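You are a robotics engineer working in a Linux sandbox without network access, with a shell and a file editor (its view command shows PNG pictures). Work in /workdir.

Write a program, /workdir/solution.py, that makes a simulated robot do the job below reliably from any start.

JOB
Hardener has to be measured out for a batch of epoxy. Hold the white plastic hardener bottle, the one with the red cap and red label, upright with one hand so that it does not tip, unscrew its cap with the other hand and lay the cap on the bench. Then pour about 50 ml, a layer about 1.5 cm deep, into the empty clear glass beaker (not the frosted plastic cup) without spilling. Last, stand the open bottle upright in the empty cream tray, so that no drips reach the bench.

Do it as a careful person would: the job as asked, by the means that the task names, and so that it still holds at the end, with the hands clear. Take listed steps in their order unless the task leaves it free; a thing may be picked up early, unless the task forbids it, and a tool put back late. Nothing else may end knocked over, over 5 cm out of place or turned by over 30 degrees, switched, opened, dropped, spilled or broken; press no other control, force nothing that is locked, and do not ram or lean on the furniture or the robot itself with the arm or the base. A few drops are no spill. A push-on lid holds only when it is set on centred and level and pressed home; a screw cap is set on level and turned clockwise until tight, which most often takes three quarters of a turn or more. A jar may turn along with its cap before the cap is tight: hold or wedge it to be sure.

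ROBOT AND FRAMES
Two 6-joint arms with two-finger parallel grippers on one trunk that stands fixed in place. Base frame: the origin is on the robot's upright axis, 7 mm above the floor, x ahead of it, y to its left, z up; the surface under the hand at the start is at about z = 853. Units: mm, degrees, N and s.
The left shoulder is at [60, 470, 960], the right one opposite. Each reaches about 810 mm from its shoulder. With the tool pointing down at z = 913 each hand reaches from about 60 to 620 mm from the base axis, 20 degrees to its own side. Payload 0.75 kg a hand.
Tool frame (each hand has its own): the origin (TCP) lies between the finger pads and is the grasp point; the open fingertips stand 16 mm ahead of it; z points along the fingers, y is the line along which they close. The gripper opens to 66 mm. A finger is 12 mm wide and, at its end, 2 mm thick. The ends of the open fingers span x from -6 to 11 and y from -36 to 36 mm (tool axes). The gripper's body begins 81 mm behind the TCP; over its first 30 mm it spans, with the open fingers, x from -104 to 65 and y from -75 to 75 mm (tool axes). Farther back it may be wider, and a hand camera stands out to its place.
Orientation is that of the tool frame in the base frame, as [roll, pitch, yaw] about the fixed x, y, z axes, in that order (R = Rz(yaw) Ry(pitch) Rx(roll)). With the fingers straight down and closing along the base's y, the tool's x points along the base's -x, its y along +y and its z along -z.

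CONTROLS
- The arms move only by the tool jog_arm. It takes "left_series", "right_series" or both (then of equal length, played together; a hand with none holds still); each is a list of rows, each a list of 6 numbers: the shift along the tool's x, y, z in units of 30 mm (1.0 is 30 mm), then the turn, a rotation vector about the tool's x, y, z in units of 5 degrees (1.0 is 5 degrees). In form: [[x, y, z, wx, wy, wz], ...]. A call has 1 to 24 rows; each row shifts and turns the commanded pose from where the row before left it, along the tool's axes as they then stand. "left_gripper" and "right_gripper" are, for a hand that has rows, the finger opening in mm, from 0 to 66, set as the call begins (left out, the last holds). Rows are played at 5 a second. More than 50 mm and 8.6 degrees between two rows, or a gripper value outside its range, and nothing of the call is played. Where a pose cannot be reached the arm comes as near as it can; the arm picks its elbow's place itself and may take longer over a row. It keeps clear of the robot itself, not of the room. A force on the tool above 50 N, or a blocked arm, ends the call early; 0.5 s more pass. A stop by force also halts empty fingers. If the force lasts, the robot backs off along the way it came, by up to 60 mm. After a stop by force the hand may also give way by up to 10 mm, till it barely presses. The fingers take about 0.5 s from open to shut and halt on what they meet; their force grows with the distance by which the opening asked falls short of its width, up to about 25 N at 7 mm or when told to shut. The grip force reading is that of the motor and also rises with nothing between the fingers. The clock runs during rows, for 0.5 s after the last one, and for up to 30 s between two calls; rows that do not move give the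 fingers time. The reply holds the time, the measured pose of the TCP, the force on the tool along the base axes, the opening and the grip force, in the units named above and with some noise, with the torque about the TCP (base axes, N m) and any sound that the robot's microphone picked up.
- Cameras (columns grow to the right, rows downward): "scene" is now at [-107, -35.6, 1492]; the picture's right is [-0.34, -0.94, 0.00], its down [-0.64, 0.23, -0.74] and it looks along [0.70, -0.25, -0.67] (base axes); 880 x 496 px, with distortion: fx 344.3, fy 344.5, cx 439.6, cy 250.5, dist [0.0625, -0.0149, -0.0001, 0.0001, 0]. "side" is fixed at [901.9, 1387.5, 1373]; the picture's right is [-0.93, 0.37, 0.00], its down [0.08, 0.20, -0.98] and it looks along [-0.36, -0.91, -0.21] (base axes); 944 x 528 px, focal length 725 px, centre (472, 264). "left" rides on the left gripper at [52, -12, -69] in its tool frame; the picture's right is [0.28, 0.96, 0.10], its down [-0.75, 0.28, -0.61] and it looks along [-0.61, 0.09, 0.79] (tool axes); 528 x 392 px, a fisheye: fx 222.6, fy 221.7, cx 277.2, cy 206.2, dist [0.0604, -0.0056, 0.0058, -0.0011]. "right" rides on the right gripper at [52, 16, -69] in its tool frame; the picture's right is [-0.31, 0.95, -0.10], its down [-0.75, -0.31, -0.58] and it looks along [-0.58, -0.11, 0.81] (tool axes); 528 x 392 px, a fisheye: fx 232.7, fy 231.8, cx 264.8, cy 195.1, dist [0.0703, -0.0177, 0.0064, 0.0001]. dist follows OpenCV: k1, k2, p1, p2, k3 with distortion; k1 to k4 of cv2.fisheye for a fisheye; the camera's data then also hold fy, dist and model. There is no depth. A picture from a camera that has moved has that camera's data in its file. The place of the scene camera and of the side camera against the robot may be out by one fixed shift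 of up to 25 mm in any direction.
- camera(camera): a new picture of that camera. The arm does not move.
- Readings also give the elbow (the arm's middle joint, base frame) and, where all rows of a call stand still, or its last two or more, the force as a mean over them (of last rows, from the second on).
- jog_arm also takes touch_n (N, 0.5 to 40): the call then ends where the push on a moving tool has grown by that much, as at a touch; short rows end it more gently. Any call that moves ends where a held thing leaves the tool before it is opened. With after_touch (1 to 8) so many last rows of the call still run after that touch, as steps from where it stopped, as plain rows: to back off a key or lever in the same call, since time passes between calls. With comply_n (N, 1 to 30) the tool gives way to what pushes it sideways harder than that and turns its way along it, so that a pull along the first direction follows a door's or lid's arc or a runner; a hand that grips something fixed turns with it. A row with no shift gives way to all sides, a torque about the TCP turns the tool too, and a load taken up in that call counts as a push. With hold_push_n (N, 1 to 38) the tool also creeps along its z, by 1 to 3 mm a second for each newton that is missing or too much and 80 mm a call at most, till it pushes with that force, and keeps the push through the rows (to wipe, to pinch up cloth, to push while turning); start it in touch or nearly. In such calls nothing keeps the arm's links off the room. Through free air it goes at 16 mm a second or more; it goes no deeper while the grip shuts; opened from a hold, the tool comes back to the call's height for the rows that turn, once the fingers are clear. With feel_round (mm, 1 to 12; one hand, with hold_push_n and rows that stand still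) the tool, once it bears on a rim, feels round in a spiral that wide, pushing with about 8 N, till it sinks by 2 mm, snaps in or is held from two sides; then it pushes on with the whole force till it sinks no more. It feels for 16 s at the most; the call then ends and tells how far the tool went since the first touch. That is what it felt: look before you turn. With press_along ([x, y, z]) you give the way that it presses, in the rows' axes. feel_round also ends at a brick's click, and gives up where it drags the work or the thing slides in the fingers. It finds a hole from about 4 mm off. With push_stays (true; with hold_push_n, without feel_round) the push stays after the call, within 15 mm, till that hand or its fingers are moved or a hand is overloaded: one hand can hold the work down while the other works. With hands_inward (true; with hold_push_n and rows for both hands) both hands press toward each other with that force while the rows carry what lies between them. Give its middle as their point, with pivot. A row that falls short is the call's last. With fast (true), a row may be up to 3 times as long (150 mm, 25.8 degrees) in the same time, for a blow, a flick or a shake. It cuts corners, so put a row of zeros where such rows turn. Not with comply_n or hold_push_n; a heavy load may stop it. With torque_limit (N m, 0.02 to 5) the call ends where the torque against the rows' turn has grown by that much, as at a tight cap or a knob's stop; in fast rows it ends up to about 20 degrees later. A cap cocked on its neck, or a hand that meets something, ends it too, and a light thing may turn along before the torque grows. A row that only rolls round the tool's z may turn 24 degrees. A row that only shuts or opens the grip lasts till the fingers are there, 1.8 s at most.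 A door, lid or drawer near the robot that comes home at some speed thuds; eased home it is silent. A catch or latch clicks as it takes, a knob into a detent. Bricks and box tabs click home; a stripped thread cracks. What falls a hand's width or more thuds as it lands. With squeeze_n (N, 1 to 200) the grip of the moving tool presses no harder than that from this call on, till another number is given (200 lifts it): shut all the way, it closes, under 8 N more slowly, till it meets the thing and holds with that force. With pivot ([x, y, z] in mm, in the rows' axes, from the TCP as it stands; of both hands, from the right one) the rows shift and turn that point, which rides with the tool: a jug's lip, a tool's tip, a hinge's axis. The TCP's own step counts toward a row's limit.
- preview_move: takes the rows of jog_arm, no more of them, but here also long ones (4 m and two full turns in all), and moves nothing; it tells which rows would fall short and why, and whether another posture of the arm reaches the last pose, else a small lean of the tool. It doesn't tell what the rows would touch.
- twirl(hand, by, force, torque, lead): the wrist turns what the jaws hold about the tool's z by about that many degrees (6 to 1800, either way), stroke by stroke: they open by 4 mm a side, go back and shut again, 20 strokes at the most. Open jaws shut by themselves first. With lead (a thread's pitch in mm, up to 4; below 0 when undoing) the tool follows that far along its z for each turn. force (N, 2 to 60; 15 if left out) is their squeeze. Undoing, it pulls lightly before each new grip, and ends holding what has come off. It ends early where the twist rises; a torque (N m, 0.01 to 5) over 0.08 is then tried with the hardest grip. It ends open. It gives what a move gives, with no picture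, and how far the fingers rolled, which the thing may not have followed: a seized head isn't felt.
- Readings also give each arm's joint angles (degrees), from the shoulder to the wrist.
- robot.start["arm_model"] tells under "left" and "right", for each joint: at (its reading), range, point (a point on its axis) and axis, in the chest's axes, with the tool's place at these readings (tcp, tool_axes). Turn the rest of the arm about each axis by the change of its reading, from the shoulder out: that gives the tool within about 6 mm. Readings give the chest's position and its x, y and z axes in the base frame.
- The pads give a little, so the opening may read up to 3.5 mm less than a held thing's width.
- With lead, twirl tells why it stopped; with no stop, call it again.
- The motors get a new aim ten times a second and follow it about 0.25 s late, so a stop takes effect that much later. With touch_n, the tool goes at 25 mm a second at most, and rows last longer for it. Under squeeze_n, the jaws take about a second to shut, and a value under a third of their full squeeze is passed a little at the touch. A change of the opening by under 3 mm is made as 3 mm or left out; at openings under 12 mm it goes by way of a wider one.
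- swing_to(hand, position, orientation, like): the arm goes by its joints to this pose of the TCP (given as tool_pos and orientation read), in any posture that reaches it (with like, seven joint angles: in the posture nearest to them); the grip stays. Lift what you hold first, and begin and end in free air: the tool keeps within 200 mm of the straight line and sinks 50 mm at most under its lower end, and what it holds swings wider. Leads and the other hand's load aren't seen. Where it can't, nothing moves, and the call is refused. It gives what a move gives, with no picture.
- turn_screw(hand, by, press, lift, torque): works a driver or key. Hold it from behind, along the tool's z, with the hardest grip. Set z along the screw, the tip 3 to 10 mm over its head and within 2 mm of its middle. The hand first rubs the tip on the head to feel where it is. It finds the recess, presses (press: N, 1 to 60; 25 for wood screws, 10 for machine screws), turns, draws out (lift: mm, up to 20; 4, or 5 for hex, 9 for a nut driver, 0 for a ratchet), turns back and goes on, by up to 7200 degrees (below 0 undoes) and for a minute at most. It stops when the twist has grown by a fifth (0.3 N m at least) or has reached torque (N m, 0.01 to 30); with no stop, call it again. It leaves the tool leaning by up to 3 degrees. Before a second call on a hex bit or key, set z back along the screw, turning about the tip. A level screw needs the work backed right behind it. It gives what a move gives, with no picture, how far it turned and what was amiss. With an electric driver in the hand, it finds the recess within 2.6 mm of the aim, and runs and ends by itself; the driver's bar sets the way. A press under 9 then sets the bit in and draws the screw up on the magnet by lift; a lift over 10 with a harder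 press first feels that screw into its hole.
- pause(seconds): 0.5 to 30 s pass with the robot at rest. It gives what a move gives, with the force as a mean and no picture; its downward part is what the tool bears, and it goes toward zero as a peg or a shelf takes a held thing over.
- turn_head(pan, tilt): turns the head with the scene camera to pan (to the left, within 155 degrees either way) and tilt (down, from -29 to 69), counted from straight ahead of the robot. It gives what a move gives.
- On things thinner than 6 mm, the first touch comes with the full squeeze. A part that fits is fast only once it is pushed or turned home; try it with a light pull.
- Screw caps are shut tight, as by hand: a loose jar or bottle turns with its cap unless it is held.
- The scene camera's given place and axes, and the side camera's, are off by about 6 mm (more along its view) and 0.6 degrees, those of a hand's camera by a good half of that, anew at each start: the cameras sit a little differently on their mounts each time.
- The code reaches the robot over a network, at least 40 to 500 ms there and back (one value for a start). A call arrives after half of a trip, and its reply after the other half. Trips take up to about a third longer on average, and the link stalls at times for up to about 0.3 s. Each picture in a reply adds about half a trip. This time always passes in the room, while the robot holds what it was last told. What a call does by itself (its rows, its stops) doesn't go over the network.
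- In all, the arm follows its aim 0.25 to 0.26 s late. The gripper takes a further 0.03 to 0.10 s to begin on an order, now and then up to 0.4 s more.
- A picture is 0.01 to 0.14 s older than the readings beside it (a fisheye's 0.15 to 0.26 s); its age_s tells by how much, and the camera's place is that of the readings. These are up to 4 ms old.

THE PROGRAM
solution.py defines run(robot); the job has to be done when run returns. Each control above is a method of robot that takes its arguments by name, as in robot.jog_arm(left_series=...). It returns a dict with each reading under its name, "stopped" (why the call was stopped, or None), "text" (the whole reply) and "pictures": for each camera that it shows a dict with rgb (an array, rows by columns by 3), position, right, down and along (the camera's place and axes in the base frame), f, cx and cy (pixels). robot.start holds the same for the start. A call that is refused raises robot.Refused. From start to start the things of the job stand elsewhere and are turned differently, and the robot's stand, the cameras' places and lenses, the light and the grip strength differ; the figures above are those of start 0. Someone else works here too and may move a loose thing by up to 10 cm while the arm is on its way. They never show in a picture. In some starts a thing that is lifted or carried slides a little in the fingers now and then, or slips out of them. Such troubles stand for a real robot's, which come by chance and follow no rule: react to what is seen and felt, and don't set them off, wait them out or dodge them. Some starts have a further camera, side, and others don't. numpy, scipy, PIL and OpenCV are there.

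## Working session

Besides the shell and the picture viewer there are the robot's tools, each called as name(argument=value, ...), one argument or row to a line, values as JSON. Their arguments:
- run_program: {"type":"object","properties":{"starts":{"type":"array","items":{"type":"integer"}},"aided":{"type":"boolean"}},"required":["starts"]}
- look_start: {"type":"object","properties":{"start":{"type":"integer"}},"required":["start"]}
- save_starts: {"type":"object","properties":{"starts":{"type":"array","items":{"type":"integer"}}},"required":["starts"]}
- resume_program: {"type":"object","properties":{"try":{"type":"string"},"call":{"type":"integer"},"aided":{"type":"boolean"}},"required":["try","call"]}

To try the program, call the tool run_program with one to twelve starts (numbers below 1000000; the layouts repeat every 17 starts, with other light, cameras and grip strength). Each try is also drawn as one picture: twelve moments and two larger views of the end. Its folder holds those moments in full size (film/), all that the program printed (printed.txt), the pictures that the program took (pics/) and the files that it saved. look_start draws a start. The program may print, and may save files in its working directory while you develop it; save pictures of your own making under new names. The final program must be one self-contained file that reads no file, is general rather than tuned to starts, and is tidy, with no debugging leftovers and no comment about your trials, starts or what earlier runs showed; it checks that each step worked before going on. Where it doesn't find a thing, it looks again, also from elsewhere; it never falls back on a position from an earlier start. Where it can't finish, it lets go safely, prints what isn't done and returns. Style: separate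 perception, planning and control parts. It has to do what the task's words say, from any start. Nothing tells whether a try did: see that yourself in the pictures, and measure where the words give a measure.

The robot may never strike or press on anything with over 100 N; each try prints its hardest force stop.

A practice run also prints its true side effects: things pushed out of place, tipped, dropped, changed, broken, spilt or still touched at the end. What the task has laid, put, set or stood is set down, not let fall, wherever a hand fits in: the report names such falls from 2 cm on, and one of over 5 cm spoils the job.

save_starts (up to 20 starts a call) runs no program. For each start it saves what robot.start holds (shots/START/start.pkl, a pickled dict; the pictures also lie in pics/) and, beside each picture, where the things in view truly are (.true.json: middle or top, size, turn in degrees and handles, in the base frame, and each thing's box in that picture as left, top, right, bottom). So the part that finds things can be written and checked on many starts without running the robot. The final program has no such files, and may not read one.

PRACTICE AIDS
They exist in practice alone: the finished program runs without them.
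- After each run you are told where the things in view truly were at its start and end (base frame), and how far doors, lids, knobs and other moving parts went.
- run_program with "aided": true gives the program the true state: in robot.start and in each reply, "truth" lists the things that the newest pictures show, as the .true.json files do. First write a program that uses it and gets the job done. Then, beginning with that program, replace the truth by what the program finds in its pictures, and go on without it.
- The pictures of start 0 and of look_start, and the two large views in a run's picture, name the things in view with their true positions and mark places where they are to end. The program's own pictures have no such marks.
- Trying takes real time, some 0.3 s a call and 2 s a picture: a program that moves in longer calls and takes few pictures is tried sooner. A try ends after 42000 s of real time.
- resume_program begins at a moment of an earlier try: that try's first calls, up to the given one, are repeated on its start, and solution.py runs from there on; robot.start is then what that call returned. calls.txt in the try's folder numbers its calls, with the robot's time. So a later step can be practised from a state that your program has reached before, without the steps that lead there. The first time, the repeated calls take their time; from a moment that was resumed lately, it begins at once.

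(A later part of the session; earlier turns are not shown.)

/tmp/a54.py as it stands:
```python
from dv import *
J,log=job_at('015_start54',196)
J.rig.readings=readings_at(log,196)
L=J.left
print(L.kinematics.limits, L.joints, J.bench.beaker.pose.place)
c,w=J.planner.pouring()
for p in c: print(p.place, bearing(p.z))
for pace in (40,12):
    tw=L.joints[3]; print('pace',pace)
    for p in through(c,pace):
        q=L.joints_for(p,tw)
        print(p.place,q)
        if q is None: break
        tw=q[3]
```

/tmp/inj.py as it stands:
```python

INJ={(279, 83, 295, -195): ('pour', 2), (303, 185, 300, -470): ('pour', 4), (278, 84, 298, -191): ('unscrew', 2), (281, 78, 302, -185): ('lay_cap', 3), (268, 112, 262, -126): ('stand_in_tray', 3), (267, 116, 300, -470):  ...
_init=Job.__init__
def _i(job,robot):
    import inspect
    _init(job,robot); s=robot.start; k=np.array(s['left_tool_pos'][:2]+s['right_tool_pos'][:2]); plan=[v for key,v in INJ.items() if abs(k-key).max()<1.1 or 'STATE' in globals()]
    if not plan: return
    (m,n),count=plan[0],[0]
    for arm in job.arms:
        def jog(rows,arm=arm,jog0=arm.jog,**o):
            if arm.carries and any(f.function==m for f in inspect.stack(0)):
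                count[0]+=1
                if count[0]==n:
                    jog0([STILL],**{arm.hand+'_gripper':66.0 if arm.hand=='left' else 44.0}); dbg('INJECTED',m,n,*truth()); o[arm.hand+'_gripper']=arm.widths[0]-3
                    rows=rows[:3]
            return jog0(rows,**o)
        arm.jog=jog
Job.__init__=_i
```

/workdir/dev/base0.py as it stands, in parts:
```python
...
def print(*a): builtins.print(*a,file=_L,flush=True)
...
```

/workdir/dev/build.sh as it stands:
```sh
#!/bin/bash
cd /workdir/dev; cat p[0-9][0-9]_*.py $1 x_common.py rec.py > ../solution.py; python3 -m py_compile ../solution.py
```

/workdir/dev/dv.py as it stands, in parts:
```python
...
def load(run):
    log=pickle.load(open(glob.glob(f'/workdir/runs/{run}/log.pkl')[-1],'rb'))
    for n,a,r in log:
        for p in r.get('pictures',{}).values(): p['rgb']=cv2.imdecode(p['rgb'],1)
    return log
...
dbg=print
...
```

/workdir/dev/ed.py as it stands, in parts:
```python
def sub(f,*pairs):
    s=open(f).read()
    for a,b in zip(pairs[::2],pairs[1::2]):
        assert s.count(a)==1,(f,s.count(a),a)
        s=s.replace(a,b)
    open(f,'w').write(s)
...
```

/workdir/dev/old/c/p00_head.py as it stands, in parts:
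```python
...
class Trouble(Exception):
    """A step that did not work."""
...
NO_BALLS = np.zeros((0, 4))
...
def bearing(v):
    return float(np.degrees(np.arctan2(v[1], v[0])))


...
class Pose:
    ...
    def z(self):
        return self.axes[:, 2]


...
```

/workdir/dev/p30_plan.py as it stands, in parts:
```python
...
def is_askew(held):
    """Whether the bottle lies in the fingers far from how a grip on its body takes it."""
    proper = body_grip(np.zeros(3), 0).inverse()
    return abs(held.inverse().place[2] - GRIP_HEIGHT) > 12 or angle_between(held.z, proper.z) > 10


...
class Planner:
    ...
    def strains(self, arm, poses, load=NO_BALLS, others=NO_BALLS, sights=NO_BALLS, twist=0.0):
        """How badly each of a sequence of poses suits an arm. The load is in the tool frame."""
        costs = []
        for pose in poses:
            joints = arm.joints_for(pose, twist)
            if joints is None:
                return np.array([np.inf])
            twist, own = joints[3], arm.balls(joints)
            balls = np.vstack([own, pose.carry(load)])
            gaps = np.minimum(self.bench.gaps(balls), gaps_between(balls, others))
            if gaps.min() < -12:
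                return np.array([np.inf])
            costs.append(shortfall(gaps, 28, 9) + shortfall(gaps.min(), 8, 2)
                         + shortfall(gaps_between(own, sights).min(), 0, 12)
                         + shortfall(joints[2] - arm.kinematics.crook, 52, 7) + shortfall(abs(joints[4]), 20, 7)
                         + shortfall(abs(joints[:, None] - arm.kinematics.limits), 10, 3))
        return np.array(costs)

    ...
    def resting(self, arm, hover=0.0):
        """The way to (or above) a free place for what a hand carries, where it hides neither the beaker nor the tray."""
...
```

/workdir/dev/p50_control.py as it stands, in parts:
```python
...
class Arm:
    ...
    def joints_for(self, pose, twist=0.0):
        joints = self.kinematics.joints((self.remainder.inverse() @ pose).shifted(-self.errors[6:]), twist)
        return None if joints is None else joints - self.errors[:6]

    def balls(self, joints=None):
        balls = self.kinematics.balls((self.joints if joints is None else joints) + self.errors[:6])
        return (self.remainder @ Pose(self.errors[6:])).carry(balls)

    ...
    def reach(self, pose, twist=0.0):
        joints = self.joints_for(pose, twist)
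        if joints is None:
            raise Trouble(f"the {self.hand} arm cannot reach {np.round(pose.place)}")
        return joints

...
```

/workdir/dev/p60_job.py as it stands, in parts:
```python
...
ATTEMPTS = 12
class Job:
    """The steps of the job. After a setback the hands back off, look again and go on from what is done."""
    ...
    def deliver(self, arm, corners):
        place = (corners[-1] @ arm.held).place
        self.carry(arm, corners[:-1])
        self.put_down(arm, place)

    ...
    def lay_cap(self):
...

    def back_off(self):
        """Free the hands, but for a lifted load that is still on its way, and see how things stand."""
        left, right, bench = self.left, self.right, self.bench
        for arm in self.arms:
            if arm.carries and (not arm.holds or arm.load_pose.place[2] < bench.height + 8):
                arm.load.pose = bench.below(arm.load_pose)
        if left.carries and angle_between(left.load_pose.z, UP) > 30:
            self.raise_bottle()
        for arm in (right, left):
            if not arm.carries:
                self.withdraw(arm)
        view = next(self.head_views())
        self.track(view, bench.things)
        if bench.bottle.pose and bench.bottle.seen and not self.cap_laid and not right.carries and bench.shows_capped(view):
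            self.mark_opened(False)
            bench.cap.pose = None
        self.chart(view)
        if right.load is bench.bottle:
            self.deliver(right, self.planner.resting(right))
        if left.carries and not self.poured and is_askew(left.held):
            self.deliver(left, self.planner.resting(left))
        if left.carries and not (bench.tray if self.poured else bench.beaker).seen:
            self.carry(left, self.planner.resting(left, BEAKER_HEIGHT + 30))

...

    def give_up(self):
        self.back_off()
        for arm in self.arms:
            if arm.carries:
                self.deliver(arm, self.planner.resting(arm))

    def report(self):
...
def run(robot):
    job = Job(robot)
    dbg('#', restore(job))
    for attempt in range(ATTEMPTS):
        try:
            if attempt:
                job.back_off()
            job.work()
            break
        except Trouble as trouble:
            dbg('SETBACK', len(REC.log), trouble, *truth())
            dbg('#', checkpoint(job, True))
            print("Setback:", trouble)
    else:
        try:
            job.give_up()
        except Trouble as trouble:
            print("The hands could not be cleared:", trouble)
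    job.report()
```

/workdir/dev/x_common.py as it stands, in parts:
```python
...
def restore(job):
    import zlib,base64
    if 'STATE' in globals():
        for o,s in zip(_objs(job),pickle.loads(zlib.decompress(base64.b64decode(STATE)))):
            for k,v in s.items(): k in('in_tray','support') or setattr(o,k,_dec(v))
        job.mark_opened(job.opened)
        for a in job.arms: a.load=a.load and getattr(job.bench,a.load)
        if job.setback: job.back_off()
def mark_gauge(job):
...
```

```bash
cd /workdir/dev; echo $PYTHONPATH; cat > py <<'E'
#!/bin/bash
PYTHONPATH=/workdir/dev:$PYTHONPATH python3 "$@"
E
chmod +x py; ./py /tmp/a54.py
```

```text
[[-175.  175.]
 [-104.   70.]
 [   2.  178.]
 [-175.  175.]
 [-105.  126.]
 [-175.  175.]] [ -57.7  -26.   133.9   94.2   34.5 -100.3] [367.6 128.1 885.6]
  plan to the beaker 6.5
  plan to watch the beaker 4.4
[ 350.1  220.4 1141.8] -21.743004393022744
[ 350.1  220.4 1141.8] -21.743004393022744
[ 459.5  240.6 1121.2] -49.93714033933424
[ 445.   130.3 1100.6] -78.11281334137259
[ 445.   130.3 1100.6] -78.11281334137259
pace 40
[ 350.1  220.4 1141.8] [ -57.7  -26.   133.9   94.2   34.5 -100.3]
[ 386.6  227.1 1135. ] [ -41.1  -24.3  134.1  127.1   11.5 -126.9]
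[ 423.   233.8 1128.1] [-26.6 -18.1 130.5  54.  -17.8 -47.2]
[ 459.5  240.6 1121.2] [-16.1  -9.  123.3  74.5 -35.4 -61.4]
[ 454.7  203.8 1114.3] [-18.2  -3.8 119.   78.  -42.1 -62.3]
[ 449.8  167.  1107.5] [-20.5   2.1 113.4  81.7 -48.6 -63.3]
[ 445.   130.3 1100.6] [-23.1   8.5 106.4  85.4 -54.7 -64.8]
[ 445.   130.3 1100.6] [-23.1   8.5 106.4  85.4 -54.7 -64.8]
pace 12
[ 350.1  220.4 1141.8] [ -57.7  -26.   133.9   94.2   34.5 -100.3]
[ 361.   222.4 1139.8] [ -52.7  -26.   134.3   98.7   27.1 -102.9]
[ 372.   224.4 1137.7] [ -47.7  -25.6  134.5  106.    19.9 -108.2]
[ 382.9  226.4 1135.7] [ -42.7  -24.7  134.2  119.7   13.4 -120.1]
[ 393.9  228.5 1133.6] [ -38.   -23.4  133.7  149.3    8.7 -147.8]
[ 404.8  230.5 1131.5] None
```

```bash
cd /workdir/dev; cat > /tmp/bend.py <<'E'
import glob,numpy as np
for d in sorted(glob.glob('/workdir/runs/01[1235]_*')):
    try: L=[l.split() for l in open(d+'/dev.txt') if l.startswith('SAG left')]
    except: continue
    if not L: continue
    q=np.array([[float(x) for x in l[4:10]] for l in L]); w=np.array([float(l[28]) for l in L])
    q=q[w<62]
    if not len(q): continue
    fl=np.where(q[1:,4]*q[:-1,4]<0)[0]
    print(d[-11:],'min bend',abs(q[:,4]).min().round(),'twist',q[:,3].min().round(),q[:,3].max().round(),'roll',q[:,5].min().round(),q[:,5].max().round(),'maxjump',abs(np.diff(q[:,3])).max().round() if len(q)>1 else 0,'flips',[(q[i,3:5].round().tolist(),q[i+1,3:5].round().tolist()) for i in fl])
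E
python3 /tmp/bend.py
```

```text
011_start45 min bend 16.0 twist -49.0 102.0 roll -85.0 47.0 maxjump 113.0 flips []
011_start47 min bend 16.0 twist -77.0 99.0 roll -79.0 109.0 maxjump 108.0 flips []
011_start48 min bend 18.0 twist 24.0 67.0 roll -57.0 25.0 maxjump 37.0 flips []
011_start49 min bend 20.0 twist -33.0 88.0 roll -67.0 29.0 maxjump 121.0 flips []
011_start50 min bend 17.0 twist -94.0 51.0 roll -45.0 77.0 maxjump 133.0 flips []
011_start51 min bend 14.0 twist -68.0 -2.0 roll 3.0 117.0 maxjump 60.0 flips []
011_start52 min bend 13.0 twist -111.0 94.0 roll -68.0 112.0 maxjump 158.0 flips []
012_start46 min bend 18.0 twist -84.0 88.0 roll -76.0 70.0 maxjump 168.0 flips []
012_start50 min bend 22.0 twist -103.0 58.0 roll -51.0 133.0 maxjump 126.0 flips []
012_start51 min bend 24.0 twist -53.0 -16.0 roll 14.0 122.0 maxjump 37.0 flips []
012_start52 min bend 16.0 twist -53.0 87.0 roll -65.0 52.0 maxjump 139.0 flips []
013_start53 min bend 15.0 twist -122.0 -37.0 roll 48.0 126.0 maxjump 68.0 flips []
013_start54 min bend 20.0 twist -37.0 65.0 roll -49.0 56.0 maxjump 99.0 flips []
013_start55 min bend 15.0 twist -61.0 87.0 roll -77.0 53.0 maxjump 148.0 flips []
013_start56 min bend 15.0 twist -77.0 88.0 roll -79.0 72.0 maxjump 165.0 flips []
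013_start57 min bend 17.0 twist 57.0 92.0 roll -75.0 17.0 maxjump 32.0 flips []
013_start58 min bend 24.0 twist -53.0 87.0 roll -69.0 27.0 maxjump 139.0 flips []
013_start59 min bend 18.0 twist -61.0 -50.0 roll 49.0 62.0 maxjump 11.0 flips []
013_start60 min bend 22.0 twist -92.0 -37.0 roll 45.0 128.0 maxjump 38.0 flips []
013_start61 min bend 16.0 twist -83.0 70.0 roll -63.0 159.0 maxjump 151.0 flips []
013_start62 min bend 17.0 twist -44.0 84.0 roll -68.0 42.0 maxjump 128.0 flips []
013_start63 min bend 18.0 twist -91.0 79.0 roll -70.0 76.0 maxjump 168.0 flips []
013_start64 min bend 16.0 twist 56.0 94.0 roll -71.0 33.0 maxjump 26.0 flips []
015_start51 min bend 25.0 twist -39.0 84.0 roll -65.0 36.0 maxjump 39.0 flips []
015_start53 min bend 15.0 twist -83.0 -39.0 roll 48.0 131.0 maxjump 18.0 flips []
015_start54 min bend 24.0 twist -35.0 122.0 roll -157.0 34.0 maxjump 102.0 flips [([-11.0, -24.0], [91.0, 54.0])]
015_start55 min bend 14.0 twist -59.0 52.0 roll -48.0 120.0 maxjump 66.0 flips []
015_start56 min bend 15.0 twist -74.0 -33.0 roll 25.0 126.0 maxjump 15.0 flips []
015_start57 min bend 19.0 twist 53.0 91.0 roll -75.0 16.0 maxjump 11.0 flips []
015_start58 min bend 26.0 twist -4.0 92.0 roll -68.0 21.0 maxjump 31.0 flips []
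015_start59 min bend 16.0 twist -53.0 98.0 roll -74.0 131.0 maxjump 75.0 flips []
015_start60 min bend 24.0 twist -92.0 141.0 roll -137.0 84.0 maxjump 155.0 flips [([-71.0, -25.0], [84.0, 54.0])]
015_start61 min bend 13.0 twist -85.0 -48.0 roll 48.0 157.0 maxjump 27.0 flips []
015_start62 min bend 18.0 twist -71.0 81.0 roll -66.0 57.0 maxjump 117.0 flips []
015_start63 min bend 13.0 twist -85.0 88.0 roll -77.0 73.0 maxjump 60.0 flips []
```

```bash
cd /workdir/dev; ./lg 015_start61 220 | grep -v "learn\|plan" | head -50
```

```text
# None
# STATE 8 t=5.6 | T b [503 -299 937] yaw 107 tilt 0 foot 863 cap [503 -299 1006] 107 0
relocate [ 499.6 -306. 859.6] [ 359.6 -186. 859.6]
 inspect bottle 0.67 tcp in thing [ -0.5 0.3 150. ] axis [ -9.9 -0.4 -56.4] slid [-0.3 1. -0.5] 0.3
held 34.4 | T b [503 -299 937] yaw 107 tilt 0 foot 863 cap [503 -300 1006] 107 0
 STOP 23 jog_arm stopped in row 5 (right hand): the held thing left the tool; the commanded pose is now the measured one
SETBACK 24 the right hand was stopped: stopped in row 5 (right hand): the held thing left the tool; the commanded pose is now the measured one | T b [508 -300 937] yaw 106 tilt 0 foot 863 cap [508 -300 1006] 106 0
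# STATE 23 t=35.6
relocate [ 501.8 -306.6 859.6] [ 361.8 -186.6 859.6]
 inspect bottle 0.58 tcp in thing [ -2.7 -0.2 150.4] axis [ -0.2 0.1 -57.3] slid [ 0.4 -1.7 0.3] 0
held 34.2 | T b [507 -299 937] yaw 106 tilt 1 foot 862 cap [507 -298 1006] 106 1
 STOP 43 jog_arm stopped in row 4 (right hand): the held thing left the tool; the commanded pose is now the measured one
SETBACK 44 the right hand was stopped: stopped in row 4 (right hand): the held thing left the tool; the commanded pose is now the measured one | T b [509 -295 937] yaw 102 tilt 0 foot 863 cap [509 -295 1006] 102 0
# STATE 43 t=61.6
relocate [ 504.8 -302.1 859.6] [ 364.8 -202.1 859.6]
 inspect bottle 0.66 tcp in thing [ -2.4 -0.7 148.5] axis [ -9.9 0.2 -56.4] slid [-0.4 0.3 -0.1] 0.1
held 33.9 | T b [509 -296 937] yaw 102 tilt 0 foot 863 cap [510 -296 1006] 102 0
 STOP 62 jog_arm stopped in row 5 (right hand): the held thing left the tool; the commanded pose is now the measured one
SETBACK 63 the right hand was stopped: stopped in row 5 (right hand): the held thing left the tool; the commanded pose is now the measured one | T b [511 -295 937] yaw 101 tilt 0 foot 863 cap [511 -295 1006] 101 0
# STATE 62 t=87.4
relocate [ 507.3 -300.9 859.6] [ 367.3 -200.9 859.6]
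 inspect bottle 0.68 tcp in thing [ -1.5 -0.2 149.6] axis [ -9.8 -0. -56.5] slid [-0.4 0.6 -0.4] 0.2
held 33.9 | T b [512 -295 937] yaw 101 tilt 0 foot 863 cap [512 -296 1006] 101 0
 STOP 84 jog_arm stopped in row 4 (right hand): the held thing left the tool; the commanded pose is now the measured one
SETBACK 85 the right hand was stopped: stopped in row 4 (right hand): the held thing left the tool; the commanded pose is now the measured one | T b [510 -296 937] yaw 100 tilt 0 foot 863 cap [510 -296 1006] 100 0
# STATE 84 t=115.7
relocate [ 507. -302.4 859.6] [ 347. -202.4 859.6]
 inspect bottle 0.66 tcp in thing [ -1.5 -0.4 154.6] axis [ -9.9 0.2 -56.4] slid [-0.3 -0.2 -0.7] 0.2
held 34.4 | T b [511 -296 937] yaw 100 tilt 0 foot 863 cap [511 -296 1006] 100 0
 inspect bottle 0.67 tcp in thing [ -1.8 -0.3 155. ] axis [-10. 0. -56.4] slid [-0.3 0.2 0.3] 0.2
 STOP 113 jog_arm stopped in row 5 (right hand): the held thing left the tool; the commanded pose is now the measured one
SETBACK 114 the right hand was stopped: stopped in row 5 (right hand): the held thing left the tool; the commanded pose is now the measured one | T b [485 -277 937] yaw 105 tilt 0 foot 863 cap [485 -277 1006] 105 0
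# STATE 113 t=149.5
relocate [ 481.9 -284. 859.6] [ 381.9 -184. 859.6]
 inspect bottle 0.74 tcp in thing [ -0.7 0.4 150.8] axis [ 0. -0. -57.3] slid [ 1.9 -0.5 -0.4] 0
held 34.2 | T b [483 -276 937] yaw 105 tilt 0 foot 863 cap [483 -276 1006] 105 0
 inspect bottle 0.75 tcp in thing [ -0.3 0.3 150.7] axis [ 0. -0. -57.3] slid [ 0.3 -0.2 -0.2] 0
 inspect bottle 0.72 tcp in thing [ -0.2 0.2 150.9] axis [ 0. -0. -57.3] slid [ 0.1 -0.1 0.2] 0
 inspect bottle 0.72 tcp in thing [ -0.5 0.2 150.9] axis [ 0.1 -0. -57.3] slid [-0.3 -0. 0. ] 0
carried [ 380.8 -183.1 889. ] [-1.4 0.3 -0.5] [41.7 14.9 73.7 1.8 90.7 2. ] | T b [385 -175 967] yaw 123 tilt 0 foot 892 cap [385 -176 1036] 123 0
set down bottle [ 384.3 -181.5 859.6] | T b [387 -175 937] yaw 123 tilt 0 foot 863 cap [387 -175 1006] 123 0
left bottle [ 384.3 -181.5 859.6] | T b [387 -175 937] yaw 123 tilt 0 foot 863 cap [387 -175 1006] 123 0
 inspect bottle 0.64 tcp in thing [ 2.8 -3.7 81.1] axis [-56.4 -0. -10.2] slid [ 0.2 0.6 -0.1] 0.3
held 55.7 | T b [387 -176 937] yaw 122 tilt 0 foot 863 cap [387 -175 1006] 122 0
 stroke 33.9 | T b [387 -176 937] yaw 122 tilt 0 foot 863 cap [386 -176 1007] -148 0
 stroke 34.4 | T b [386 -176 937] yaw 123 tilt 0 foot 863 cap [386 -176 1008] -59 0
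 stroke 33.9 | T b [386 -176 937] yaw 123 tilt 0 foot 863 cap [386 -176 1009] 31 0
 stroke 34.4 | T b [386 -176 937] yaw 123 tilt 0 foot 863 cap [387 -176 1010] 120 0
 stroke 33.9 | T b [387 -175 937] yaw 123 tilt 1 foot 863 cap [388 -176 1010] -150 1
 stroke 34.4 | T b [387 -175 937] yaw 123 tilt 1 foot 863 cap [387 -176 1010] -60 0
```

```bash
cd /workdir/dev; cat ../runs/015_start61/printed.txt | head -30; python3 - <<'E'
import pickle
log=pickle.load(open('/workdir/runs/015_start61/log.pkl','rb'))
for i,(n,a,r) in enumerate(log):
    if r.get('stopped'):
        print(i,n,r['stopped']); print(r['text'][:900]); print([[round(x,2) for x in row] for row in a.get('right_series',[])]); print('prev',log[i-1][0],log[i-2][0],log[i-2][2].get('time_s'))
E
```

```text
Setback: the right hand was stopped: stopped in row 5 (right hand): the held thing left the tool; the commanded pose is now the measured one
Setback: the right hand was stopped: stopped in row 4 (right hand): the held thing left the tool; the commanded pose is now the measured one
Setback: the right hand was stopped: stopped in row 5 (right hand): the held thing left the tool; the commanded pose is now the measured one
Setback: the right hand was stopped: stopped in row 4 (right hand): the held thing left the tool; the commanded pose is now the measured one
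Setback: the right hand was stopped: stopped in row 5 (right hand): the held thing left the tool; the commanded pose is now the measured one
Done. The hardener stands 14.5 mm deep.
23 jog_arm stopped in row 5 (right hand): the held thing left the tool; the commanded pose is now the measured one
time_s: 35.6
left_tool_pos: [250.4, 400.4, 1130.2]
left_orientation: [179.9, 14.9, 125.0]
left_force: [-1.2, 1.6, -3.1]
left_wrist_torque: [-0.11, -0.28, 0.02]
left_gripper_width: 66.1
left_grip_force: 0.1
left_joint angles: [9.7, -35.3, 0.0, 109.0, 10.5, 95.5, -43.3]
left_elbow: [-62.9, 490.9, 1239.1]
right_tool_pos: [502.7, -300.0, 1045.2]
right_orientation: [178.4, 11.1, -161.0]
right_force: [-8.2, -2.7, -5.5]
right_wrist_torque: [0.05, -0.35, 0.01]
right_gripper_width: 18.5
right_grip_force: 0.1
right_joint angles: [20.5, 15.1, 0.0, 73.5, 1.3, 80.3, 1.2]
right_elbow: [187.2, -422.9, 1234.2]
right joints allow a turn about the tool's z of: [170.0, -170.0]
chest position: [0.0, -0.1, 960.2]
chest axes: [[1.0, 0.0, 0.0], [0.0, 1.0, 0.0], [0.0, 0.0, 1.0]]
head pan, tilt: [0.0, 48.0]
stopped in row 5 (right hand): the held thing left the tool; the commanded pose is now the measured one
[[-0.1, 0.01, -0.57, -0.0, -0.32, -0.02], [-0.11, 0.01, -0.57, -0.0, -0.32, -0.02], [-0.07, 0.01, -0.32, -0.0, -0.0, -0.01], [-0.07, 0.01, -0.32, -0.0, -0.0, -0.01], [0.0, 0.0, 0.0, 0.0, 0.0, 0.0]]
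prev camera jog_arm 32.8
43 jog_arm stopped in row 4 (right hand): the held thing left the tool; the commanded pose is now the measured one
time_s: 61.6
left_tool_pos: [250.2, 400.1, 1130.2]
left_orientation: [179.9, 14.9, 125.0]
left_force: [-0.6, 0.9, -3.3]
left_wrist_torque: [-0.09, -0.18, 0.0]
left_gripper_width: 66.1
left_grip_force: 0.1
left_joint angles: [9.9, -35.3, 0.0, 109.0, 10.4, 95.5, -43.2]
left_elbow: [-63.1, 492.1, 1238.9]
right_tool_pos: [504.6, -296.1, 1046.1]
right_orientation: [177.7, 1.0, -161.5]
right_force: [9.5, 2.9, 6.2]
right_wrist_torque: [-0.05, 0.35, 0.04]
right_gripper_width: 18.8
right_grip_force: 0.1
right_joint angles: [20.4, 23.8, 0.0, 59.5, 2.2, 95.7, 2.1]
right_elbow: [224.0, -409.1, 1211.2]
right joints allow a turn about the tool's z of: [170.0, -170.0]
chest position: [0.0, -0.1, 960.2]
chest axes: [[1.0, 0.0, 0.0], [0.0, 1.0, 0.0], [0.0, 0.0, 1.0]]
head pan, tilt: [0.0, 48.0]
stopped in row 4 (right hand): the held thing left the tool; the commanded pose is now the measured one
[[-0.05, 0.05, -0.59, -0.01, -0.17, 0.02], [-0.09, -0.01, 0.37, 0.02, 0.5, 0.0], [-0.01, 0.01, -0.33, 0.0, -0.0, -0.02], [0.0, 0.0, 0.0, 0.0, 0.0, 0.0]]
prev camera jog_arm 58.7
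62 jog_arm stopped in row 5 (right hand): the held thing left the tool; the commanded pose is now the measured one
time_s: 87.4
left_tool_pos: [250.2, 400.0, 1130.2]
left_orientation: [179.9, 14.9, 125.0]
left_force: [-0.8, 0.9, -3.0]
left_wrist_torque: [-0.13, -0.14, -0.02]
left_gripper_width: 66.1
left_grip_force: 0.1
left_joint angles: [9.9, -35.3, 0.0, 109.0, 10.4, 95.5, -43.2]
left_elbow: [-62.9, 491.9, 1239.1]
right_tool_pos: [508.0, -295.5, 1043.8]
right_orientation: [177.8, 10.9, -160.9]
right_force: [10.6, 4.1, 6.0]
right_wrist_torque: [-0.07, 0.35, 0.06]
right_gripper_width: 18.8
right_grip_force: 0.0
right_joint angles: [20.5, 16.6, 0.0, 71.6, 1.9, 80.9, 1.0]
right_elbow: [194.0, -420.0, 1230.0]
right joints allow a turn about the tool's z of: [170.0, -170.0]
chest position: [0.0, -0.1, 960.2]
chest axes: [[1.0, 0.0, 0.0], [0.0, 1.0, 0.0], [0.0, 0.0, 1.0]]
head pan, tilt: [0.0, 48.0]
stopped in row 5 (right hand): the held thing left the tool; the commanded pose is now the measured one
[[-0.08, 0.02, -0.56, -0.01, -0.31, -0.03], [-0.1, 0.02, -0.55, -0.01, -0.31, -0.03], [-0.06, 0.01, -0.32, -0.0, 0.0, -0.01], [-0.06, 0.01, -0.32, -0.0, 0.0, -0.01], [0.0, 0.0, 0.0, 0.0, 0.0, 0.0]]
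prev camera jog_arm 84.9
84 jog_arm stopped in row 4 (right hand): the held thing left the tool; the commanded pose is now the measured one
time_s: 115.7
left_tool_pos: [250.2, 400.0, 1130.2]
left_orientation: [179.9, 14.9, 125.0]
left_force: [-0.4, 1.9, -3.4]
left_wrist_torque: [-0.1, -0.14, 0.01]
left_gripper_width: 66.1
left_grip_force: 0.1
left_joint angles: [9.9, -35.3, 0.0, 109.0, 10.4, 95.5, -43.2]
left_elbow: [-62.9, 491.9, 1239.1]
right_tool_pos: [509.1, -294.6, 1045.2]
right_orientation: [178.0, 11.1, -160.7]
right_force: [9.9, 2.9, 6.3]
right_wrist_torque: [-0.04, 0.36, 0.02]
right_gripper_width: 19.3
right_grip_force: 0.1
right_joint angles: [20.6, 16.9, 0.0, 71.0, 1.8, 81.1, 0.9]
right_elbow: [195.0, -419.0, 1230.0]
right joints allow a turn about the tool's z of: [170.0, -170.0]
chest position: [0.0, -0.1, 960.2]
chest axes: [[1.0, 0.0, 0.0], [0.0, 1.0, 0.0], [0.0, 0.0, 1.0]]
head pan, tilt: [0.0, 48.0]
stopped in row 4 (right hand): the held thing left the tool; the commanded pose is now the measured one
[[-0.15, 0.02, -0.44, -0.03, -0.1, -0.12], [-0.08, 0.04, -1.01, -0.01, -0.49, -0.03], [-0.07, 0.01, -0.32, -0.0, -0.0, -0.01], [0.0, 0.0, 0.0, 0.0, 0.0, 0.0]]
prev camera jog_arm 113.5
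113 jog_arm stopped in row 5 (right hand): the held thing left the tool; the commanded pose is now the measured one
time_s: 149.5
left_tool_pos: [250.2, 400.0, 1130.2]
left_orientation: [179.9, 14.9, 125.0]
left_force: [-0.6, 1.0, -2.0]
left_wrist_torque: [-0.09, -0.16, -0.01]
left_gripper_width: 66.1
left_grip_force: 0.0
left_joint angles: [9.9, -35.3, 0.0, 109.0, 10.4, 95.5, -43.2]
left_elbow: [-62.9, 491.9, 1239.1]
right_tool_pos: [468.3, -270.6, 1050.0]
right_orientation: [177.7, 11.0, -155.9]
right_force: [-5.6, -2.0, -4.1]
right_wrist_torque: [0.18, -0.32, 0.02]
right_gripper_width: 19.3
right_grip_force: 0.0
right_joint angles: [25.1, 11.1, 0.0, 78.3, 2.2, 79.6, 0.6]
right_elbow: [165.1, -421.0, 1243.0]
right joints allow a turn about the tool's z of: [170.0, -170.0]
chest position: [0.0, -0.1, 960.2]
chest axes: [[1.0, 0.0, 0.0], [0.0, 1.0, 0.0], [0.0, 0.0, 1.0]]
head pan, tilt: [0.0, 48.0]
stopped in row 5 (right hand): the held thing left the tool; the commanded pose is now the measured one
[[0.33, 0.39, -0.54, -0.08, -0.37, -0.33], [0.23, 0.31, -0.02, -0.06, 0.01, -0.27], [0.23, 0.32, -0.02, -0.06, 0.01, -0.27], [0.22, 0.32, -0.02, -0.06, 0.01, -0.27], [0.0, 0.0, 0.0, 0.0, 0.0, 0.0]]
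prev camera camera None
```

```bash
cd /workdir/runs; for d in 00[89]_* 01*; do r=$(grep -c "^relocate" $d/dev.txt 2>/dev/null); s=$(grep "STOP" $d/dev.txt 2>/dev/null| grep -c "right hand): the held"); l=$(grep "STOP" $d/dev.txt 2>/dev/null| grep -c "left hand): the held"); [ "$r$s$l" != "000" ] && echo -n "$d r$r s$s l$l; "; done
```

```text
010_start44 r1 s0 l0; 011_start46 r1 s1 l0; 011_start49 r1 s0 l0; 011_start51 r0 s0 l1; 012_start46 r1 s0 l0; 012_start51 r0 s0 l1; 013_start54 r1 s0 l0; 013_start56 r1 s0 l0; 013_start57 r1 s0 l0; 013_start60 r1 s0 l0; 013_start61 r3 s3 l0; 013_start63 r1 s0 l0; 015_start53 r1 s0 l0; 015_start54 r1 s0 l0; 015_start56 r1 s0 l0; 015_start57 r1 s0 l0; 015_start58 r0 s1 l0; 015_start60 r2 s1 l0; 015_start61 r6 s5 l0; 015_start63 r1 s0 l0; 
```

```bash
cd /workdir/dev; cat ed.py; cat mkinj.py; sed -n 1,30p ../runs/015_start61/calls.txt | cut -c1-150
```

```text
def sub(f,*pairs):
    s=open(f).read()
    for a,b in zip(pairs[::2],pairs[1::2]):
        assert s.count(a)==1,(f,s.count(a),a)
        s=s.replace(a,b)
    open(f,'w').write(s)
def span(f,first,following,new):
    s=open(f).read(); assert s.count(first)==1,(s.count(first),first)
    i=s.index(first); j=s.index(following,i+len(first)) if following else len(s)
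    open(f,'w').write(s[:i]+new+s[j:])
import sys,pickle,glob
# usage: mkinj.py start:method:nth_jog ...   (drops the load at the nth loaded jog inside that Job method)
T={}
for w in sys.argv[1:]:
    s,m,n=w.split(':'); r=pickle.load(open(sorted(glob.glob(f'/workdir/runs/*_start{s}/log.pkl'))[0],'rb'))[0][2]
    T[tuple(round(x) for x in r['left_tool_pos'][:2]+r['right_tool_pos'][:2])]=(m,int(n))
open('/tmp/inj.py','w').write('''
INJ=%r
_init=Job.__init__
def _i(job,robot):
    import inspect
    _init(job,robot); s=robot.start; k=np.array(s['left_tool_pos'][:2]+s['right_tool_pos'][:2]); plan=[v for key,v in INJ.items() if abs(k-key).max()<1.1 or 'STATE' in globals()]
    if not plan: return
    (m,n),count=plan[0],[0]
    for arm in job.arms:
        def jog(rows,arm=arm,jog0=arm.jog,**o):
            if arm.carries and any(f.function==m for f in inspect.stack(0)):
                count[0]+=1
                if count[0]==n:
                    jog0([STILL],**{arm.hand+'_gripper':66.0 if arm.hand=='left' else 44.0}); dbg('INJECTED',m,n,*truth()); o[arm.hand+'_gripper']=arm.widths[0]-3
                    rows=rows[:3]
            return jog0(rows,**o)
        arm.jog=jog
Job.__init__=_i
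'''%T)
1 0.1 s camera
2 1.9 s swing_to
3 1.9 s camera
4 4.4 s swing_to
5 5.6 s turn_head
6 5.7 s camera
7 15.4 s camera
8 16.3 s camera
9 17.1 s camera
10 19.7 s swing_to
11 19.8 s camera
12 20.2 s camera
13 23.0 s jog_arm
14 24.0 s jog_arm
15 24.0 s camera
16 25.5 s jog_arm
17 25.6 s camera
18 27.1 s jog_arm
19 27.2 s camera
20 30.9 s jog_arm
21 32.8 s jog_arm
22 32.9 s camera
23 35.6 s jog_arm
24 37.1 s jog_arm
25 40.3 s jog_arm
26 41.8 s swing_to
27 42.9 s turn_head
28 43.0 s camera
29 43.4 s camera
30 46.1 s swing_to
```

```bash
cd /workdir/dev; mkdir -p old/d; cp p[0-9]*.py old/d/; grep -n "twist" p*.py; ./py t4.py > /tmp/t4_before.txt 2>&1; cat /tmp/t4_before.txt | sed 's/\[(.*)\]//' | cut -c1-260
```

```text
p00_head.py:177:    def joints(self, pose, twist=0.0):
p00_head.py:178:        """Joint angles for a tool pose, with the forearm's roll near a given twist; None if it is out of reach."""
p00_head.py:188:        twist = twist + (bearing(wrist[:, 2]) - twist + 90) % 180 - 90
p00_head.py:189:        rest = turn([0, 0, -twist]) @ wrist
p00_head.py:190:        joints = np.array([bearing(span), shoulder, lean + far - shoulder, twist,
p30_plan.py:101:    def strains(self, arm, poses, load=NO_BALLS, others=NO_BALLS, sights=NO_BALLS, twist=0.0):
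p30_plan.py:105:            joints = arm.joints_for(pose, twist)
p30_plan.py:108:            twist, own = joints[3], arm.balls(joints)
p30_plan.py:143:            cost = effort + self.strains(arm, [*way, *onward], load, others, twist=arm.joints[3])[:len(way)].sum() / 4
p50_control.py:84:    def joints_for(self, pose, twist=0.0):
p50_control.py:85:        joints = self.kinematics.joints((self.remainder.inverse() @ pose).shifted(-self.errors[6:]), twist)
p50_control.py:184:    def reach(self, pose, twist=0.0):
p50_control.py:185:        joints = self.joints_for(pose, twist)
19  move [-40.  20.] dip 90 hold 10 cap [-120. -140.] pour hd -28 h 125 z 51 watch 38 50 110 aside [355. 260.] tray hd 16 [0. 0.] look 51 400 [4.6, 0.1, 0.6, 0.2, 5.6, 2.0, 5.0, 14.4, 5.2, 4.6, 2.1, 0.7, 4.5, 8.0] 16
20  move [-60. -80.] dip 60 hold 10 cap [  20. -140.] pour hd -80 h 30 z 51 watch 68 50 110 aside [311. 388.] tray hd -60 [30. -0.] look 58 320 [5.2, 2.0, 0.6, 0.1, 2.0, 1.4, 4.8, 14.7, 3.5, 4.4, 2.4, 1.6, 5.9, 6.4] 14
21  move [0. 0.] hold 10 cap [   0. -160.] pour hd -65 h 75 z 51 watch 55 50 110 aside [361. 276.] tray hd -10 [0. 0.] look 47 360 [0.2, 0.2, 5.3, 1.6, 5.4, 14.4, 6.2, 4.4, 2.5, 1.4, 6.2, 7.2] 17
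22  move [-60.   0.] dip 80 hold 10 cap [  -0. -160.] pour hd -33 h 75 z 51 watch 51 50 110 aside [502. 303.] tray hd -18 [30. -0.] look 47 360 [4.7, 0.8, 0.6, 0.1, 5.7, 1.6, 5.3, 9.8, 5.9, 4.6, 2.2, 1.2, 7.3, 7.2] 15
23  move [-100.  -40.] dip 60 hold 10 cap [  -0. -140.] pour hd -68 h 30 z 50 watch 54 50 110 aside [495. 341.] tray hd -47 [30. -0.] look 45 400 [5.3, 2.0, 0.6, 0.2, 5.3, 1.4, 4.8, 14.8, 4.4, 4.8, 2.3, 1.3, 7.8, 8.0] 15
24  move [0. 0.] hold 0 cap [ -80. -120.] pour hd -73 h 30 z 51 watch 63 50 110 aside [298. 382.] tray hd -0 [0. 0.] look 64 400 [3.6, 0.1, 3.8, 2.0, 6.2, 14.5, 3.6, 4.4, 2.6, 2.2, 5.9, 8.0] 17
25  move [0. 0.] hold -10 cap [ -20. -140.] pour hd -86 h 30 z 51 watch 61 50 110 aside [346. 337.] tray hd -54 [0. 0.] look 49 280 [0.1, 0.1, 2.7, 1.4, 4.8, 14.8, 3.5, 4.4, 2.7, 1.7, 8.0, 5.8] 14
26  move [ -40. -100.] dip 70 hold 10 cap [ 100. -100.] pour hd -80 h 75 z 51 watch 41 50 110 aside [429. 281.] tray hd -9 [0. 0.] look 49 480 [5.2, 1.3, 0.6, 0.2, 3.7, 1.4, 4.7, 14.6, 6.1, 4.6, 2.5, 1.6, 4.6, 9.6] 18
27  move [-120.  120.] dip 80 hold 10 cap [  -0. -140.] pour hd -32 h 75 z 50 watch 29 50 110 aside [653.  95.] tray hd -1 [0. 0.] look 57 240 [5.9, 0.7, 0.6, 0.2, 3.6, 1.4, 4.8, 14.0, 5.5, 4.6, 2.0, 3.0, 4.6, 4.8] 17
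28  move [0. 0.] hold -10 cap [  20. -140.] pour hd -49 h 30 z 51 watch 75 40 110 aside [501. 405.] tray hd -70 [0. 0.] look 46 360 [0.6, 0.2, 3.5, 1.4, 5.0, 13.2, 4.2, 5.4, 2.0, 1.2, 8.0, 7.3] 16
29  move [-80. -80.] dip 70 hold 10 cap [  20. -140.] pour hd -81 h 75 z 51 watch 39 50 110 aside [360. 239.] tray hd -0 [0. 0.] look 45 360 [5.2, 1.7, 0.7, 0.1, 3.3, 1.4, 4.7, 14.5, 5.5, 4.6, 2.6, 1.4, 6.2, 7.2] 18
30  move [0. 0.] hold 10 cap [   0. -140.] pour hd -26 h 75 z 51 watch 60 50 110 aside [344. 320.] tray hd -90 [0. 0.] look 48 240 [0.3, 0.3, 2.4, 1.4, 4.8, 14.0, 4.1, 4.4, 2.0, 0.8, 5.7, 4.8] 18
31  move [0. 0.] hold -10 cap [  20. -140.] pour hd -52 h 75 z 51 watch 52 50 110 aside [403. 299.] tray hd -34 [30.  0.] look 54 400 [1.0, 0.1, 4.0, 1.4, 5.1, 13.6, 5.4, 4.4, 2.4, 1.7, 6.3, 8.0] 16
32  move [-60. -40.] dip 70 hold 10 cap [  20. -140.] pour hd -37 h 75 z 51 watch 64 50 110 aside [357. 359.] tray hd -72 [30.  0.] look 45 320 [4.8, 1.3, 0.6, 0.1, 2.6, 1.4, 4.7, 13.5, 4.4, 4.4, 2.1, 1.1, 7.1, 6.4] 18
33  move [0. 0.] hold 10 cap [  20. -140.] pour hd -85 h 30 z 51 watch 70 50 110 aside [311. 423.] tray hd 21 [0. 0.] look 49 320 [0.1, 0.1, 2.8, 1.4, 4.7, 14.2, 3.3, 4.4, 2.5, 1.7, 5.2, 6.8] 17
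34  move [0. 0.] hold 10 cap [  20. -140.] pour hd -69 h 30 z 50 watch 47 50 110 aside [423. 371.] tray hd -79 [0. 0.] look 48 240 [0.1, 0.1, 2.9, 1.4, 4.8, 13.8, 3.9, 4.6, 2.4, 1.6, 8.3, 4.8] 16
35  move [0. 0.] hold 10 cap [ -20. -140.] pour hd -73 h 30 z 51 watch 61 50 110 aside [342. 352.] tray hd -37 [0. 0.] look 50 360 [4.6, 0.3, 4.9, 1.6, 7.1, 14.2, 4.6, 4.4, 2.6, 1.7, 5.0, 7.3] 17
```

```bash
cd /workdir/dev; python3 - <<'E'
from ed import *
sub('p00_head.py','''    def joints(self, pose, twist=0.0):
        """Joint angles for a tool pose, with the forearm's roll near a given twist; None if it is out of reach."""
''','''    def joints(self, pose, twist=None):
        """Joint angles for a tool pose, with the forearm's roll near a twist; None if the pose is out of reach.

        With no twist given, a hand that points down has the forearm rolled least, a level one the wrist bent back.
        """
''','''        twist = twist + (bearing(wrist[:, 2]) - twist + 90) % 180 - 90
''','''        if twist is None:
            twist = 0.0 if pose.z[2] < -0.5 else bearing(-wrist[:, 2])
        twist = twist + (bearing(wrist[:, 2]) - twist + 90) % 180 - 90
''')
sub('p50_control.py','def joints_for(self, pose, twist=0.0)','def joints_for(self, pose, twist=None)','def reach(self, pose, twist=0.0)','def reach(self, pose, twist=None)',
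 'raise Trouble(f"the {self.hand} arm cannot reach {np.round(pose.place)}")','raise Trouble(f"the {self.hand} arm cannot reach a pose on its way")')
sub('p30_plan.py','sights=NO_BALLS, twist=0.0):','sights=NO_BALLS, twist=None):','''        costs = []
        for pose in poses:
            joints = arm.joints_for(pose, twist)
            if joints is None:
                return np.array([np.inf])
            twist, own = joints[3], arm.balls(joints)
''','''        costs, bend = [], 0.0
        for pose in poses:
            joints = arm.joints_for(pose, twist)
            if joints is None or joints[4] * bend < 0:
                return np.array([np.inf])
            twist, bend, own = joints[3], joints[4], arm.balls(joints)
''')
sub('p60_job.py','''    def back_off(self):
        """Free the hands, but for a lifted load that is still on its way, and see how things stand."""
''','''    def back_off(self, afresh):
        """Free the hands and see how things stand. The open bottle stays in a sound grip unless the work begins afresh."""
''','''        if left.carries and not self.poured and is_askew(left.held):
''','''        if left.carries and (afresh or not self.poured and is_askew(left.held)):
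''','''    def give_up(self):
        self.back_off()
        for arm in self.arms:
            if arm.carries:
                self.deliver(arm, self.planner.resting(arm))
''','''    def give_up(self):
        self.back_off(afresh=True)
        if self.right.carries:
            self.lay_cap()
''','''    job = Job(robot)
    dbg('#', restore(job))
    for attempt in range(ATTEMPTS):
        try:
            if attempt:
                job.back_off()
''','''    job, setbacks = Job(robot), []
    dbg('#', restore(job))
    while len(setbacks) < ATTEMPTS:
        try:
            if setbacks:
                job.back_off(afresh=setbacks[-2:] == 2 * setbacks[-1:])
''','''            print("Setback:", trouble)
''','''            print("Setback:", trouble)
            setbacks.append(str(trouble))
''')
sub('x_common.py','job.back_off()','job.back_off(False)')
E
./py /tmp/a54.py | head -20; ./py t4.py > /tmp/t4_after.txt 2>&1; diff <(sed 's/ [0-9]*$//' /tmp/t4_before.txt) <(sed 's/ [0-9]*$//' /tmp/t4_after.txt) | sed 's/\[(.*)\]//' | cut -c1-260
```

```text
[[-175.  175.]
 [-104.   70.]
 [   2.  178.]
 [-175.  175.]
 [-105.  126.]
 [-175.  175.]] [ -57.7  -26.   133.9   94.2   34.5 -100.3] [367.6 128.1 885.6]
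  plan to the beaker inf
3c3
< 21  move [0. 0.] hold 10 cap [   0. -160.] pour hd -65 h 75 z 51 watch 55 50 110 aside [361. 276.] tray hd -10 [0. 0.] look 47 360 [0.2, 0.2, 5.3, 1.6, 5.4, 14.4, 6.2, 4.4, 2.5, 1.4, 6.2, 7.2]
---
> 21  move [0. 0.] hold 10 cap [   0. -160.] pour hd -85 h 75 z 51 watch 55 50 110 aside [363. 289.] tray hd -10 [0. 0.] look 47 360 [0.2, 0.2, 5.3, 1.6, 5.4, 14.4, 5.7, 4.4, 2.7, 1.7, 6.9, 7.2]
5,8c5,8
< 23  move [-100.  -40.] dip 60 hold 10 cap [  -0. -140.] pour hd -68 h 30 z 50 watch 54 50 110 aside [495. 341.] tray hd -47 [30. -0.] look 45 400 [5.3, 2.0, 0.6, 0.2, 5.3, 1.4, 4.8, 14.8, 4.4, 4.8, 2.3, 1.3, 7.8, 8.0]
< 24  move [0. 0.] hold 0 cap [ -80. -120.] pour hd -73 h 30 z 51 watch 63 50 110 aside [298. 382.] tray hd -0 [0. 0.] look 64 400 [3.6, 0.1, 3.8, 2.0, 6.2, 14.5, 3.6, 4.4, 2.6, 2.2, 5.9, 8.0]
< 25  move [0. 0.] hold -10 cap [ -20. -140.] pour hd -86 h 30 z 51 watch 61 50 110 aside [346. 337.] tray hd -54 [0. 0.] look 49 280 [0.1, 0.1, 2.7, 1.4, 4.8, 14.8, 3.5, 4.4, 2.7, 1.7, 8.0, 5.8]
< 26  move [ -40. -100.] dip 70 hold 10 cap [ 100. -100.] pour hd -80 h 75 z 51 watch 41 50 110 aside [429. 281.] tray hd -9 [0. 0.] look 49 480 [5.2, 1.3, 0.6, 0.2, 3.7, 1.4, 4.7, 14.6, 6.1, 4.6, 2.5, 1.6, 4.6, 9.6]
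---
> 23  move [-100.  -40.] dip 60 hold 10 cap [  -0. -140.] pour hd -78 h 30 z 51 watch 54 50 110 aside [477. 348.] tray hd -47 [30. -0.] look 45 400 [5.3, 2.0, 0.6, 0.2, 5.3, 1.4, 4.8, 14.8, 3.6, 4.8, 2.5, 1.7, 7.8, 8.0]
> 24  move [0. 0.] hold 0 cap [ -80. -120.] pour hd -93 h 30 z 51 watch 63 50 110 aside [297. 376.] tray hd -0 [0. 0.] look 64 400 [3.6, 0.1, 3.8, 2.0, 6.2, 14.5, 3.5, 4.4, 3.0, 2.2, 6.6, 8.0]
> 25  move [0. 0.] hold -10 cap [ -20. -140.] pour hd -106 h 30 z 50 watch 61 50 110 aside [338. 332.] tray hd -54 [0. 0.] look 49 280 [0.1, 0.1, 2.7, 1.4, 4.8, 14.8, 3.3, 4.4, 2.9, 1.9, 8.5, 5.8]
> 26  move [ -40. -100.] dip 70 hold 10 cap [ 100. -100.] pour hd -100 h 30 z 51 watch 41 50 110 aside [404. 275.] tray hd -9 [0. 0.] look 49 480 [5.2, 1.3, 0.6, 0.2, 3.7, 1.4, 4.7, 14.6, 5.1, 4.6, 2.7, 1.7, 5.2, 9.6]
12,14c12,14
< 30  move [0. 0.] hold 10 cap [   0. -140.] pour hd -26 h 75 z 51 watch 60 50 110 aside [344. 320.] tray hd -90 [0. 0.] look 48 240 [0.3, 0.3, 2.4, 1.4, 4.8, 14.0, 4.1, 4.4, 2.0, 0.8, 5.7, 4.8]
< 31  move [0. 0.] hold -10 cap [  20. -140.] pour hd -52 h 75 z 51 watch 52 50 110 aside [403. 299.] tray hd -34 [30.  0.] look 54 400 [1.0, 0.1, 4.0, 1.4, 5.1, 13.6, 5.4, 4.4, 2.4, 1.7, 6.3, 8.0]
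< 32  move [-60. -40.] dip 70 hold 10 cap [  20. -140.] pour hd -37 h 75 z 51 watch 64 50 110 aside [357. 359.] tray hd -72 [30.  0.] look 45 320 [4.8, 1.3, 0.6, 0.1, 2.6, 1.4, 4.7, 13.5, 4.4, 4.4, 2.1, 1.1, 7.1, 6.4]
---
> 30  move [0. 0.] hold 10 cap [   0. -140.] pour hd -106 h 30 z 50 watch 60 50 110 aside [305. 304.] tray hd -90 [0. 0.] look 48 240 [0.3, 0.3, 2.4, 1.4, 4.8, 14.0, 3.7, 4.4, 3.0, 1.9, 4.4, 4.8]
> 31  move [0. 0.] hold -10 cap [  20. -140.] pour hd -82 h 125 z 51 watch 52 50 110 aside [411. 301.] tray hd -34 [30.  0.] look 54 400 [1.0, 0.1, 4.0, 1.4, 5.1, 13.6, 5.1, 4.4, 2.7, 1.9, 7.0, 8.0]
> 32  move [-60. -40.] dip 70 hold 10 cap [  20. -140.] pour hd -107 h 30 z 51 watch 64 50 110 aside [510. 373.] tray hd -72 [30.  0.] look 45 320 [4.8, 1.3, 0.6, 0.1, 2.6, 1.4, 4.7, 13.5, 2.8, 4.4, 2.8, 2.2, 6.5, 6.4]
17c17
< 35  move [0. 0.] hold 10 cap [ -20. -140.] pour hd -73 h 30 z 51 watch 61 50 110 aside [342. 352.] tray hd -37 [0. 0.] look 50 360 [4.6, 0.3, 4.9, 1.6, 7.1, 14.2, 4.6, 4.4, 2.6, 1.7, 5.0, 7.3]
---
> 35  move [0. 0.] hold 10 cap [ -20. -140.] pour hd -93 h 30 z 51 watch 61 50 110 aside [341. 365.] tray hd -37 [0. 0.] look 50 360 [4.6, 0.3, 4.9, 1.6, 7.1, 14.2, 4.3, 4.4, 2.8, 1.7, 5.7, 7.3]Traceback (most recent call last):
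  File "/tmp/a54.py", line 6, in <module>
    c,w=J.planner.pouring()
        ~~~~~~~~~~~~~~~~~^^
  File "/workdir/dev/p30_plan.py", line 244, in pouring
    corners, poses = cheapest(routes, "to the beaker")
                     ~~~~~~~~^^^^^^^^^^^^^^^^^^^^^^^^^
  File "/workdir/dev/p30_plan.py", line 91, in cheapest
    raise Trouble(f"there is no free way {what}")
dv.Trouble: there is no free way to the beaker
```

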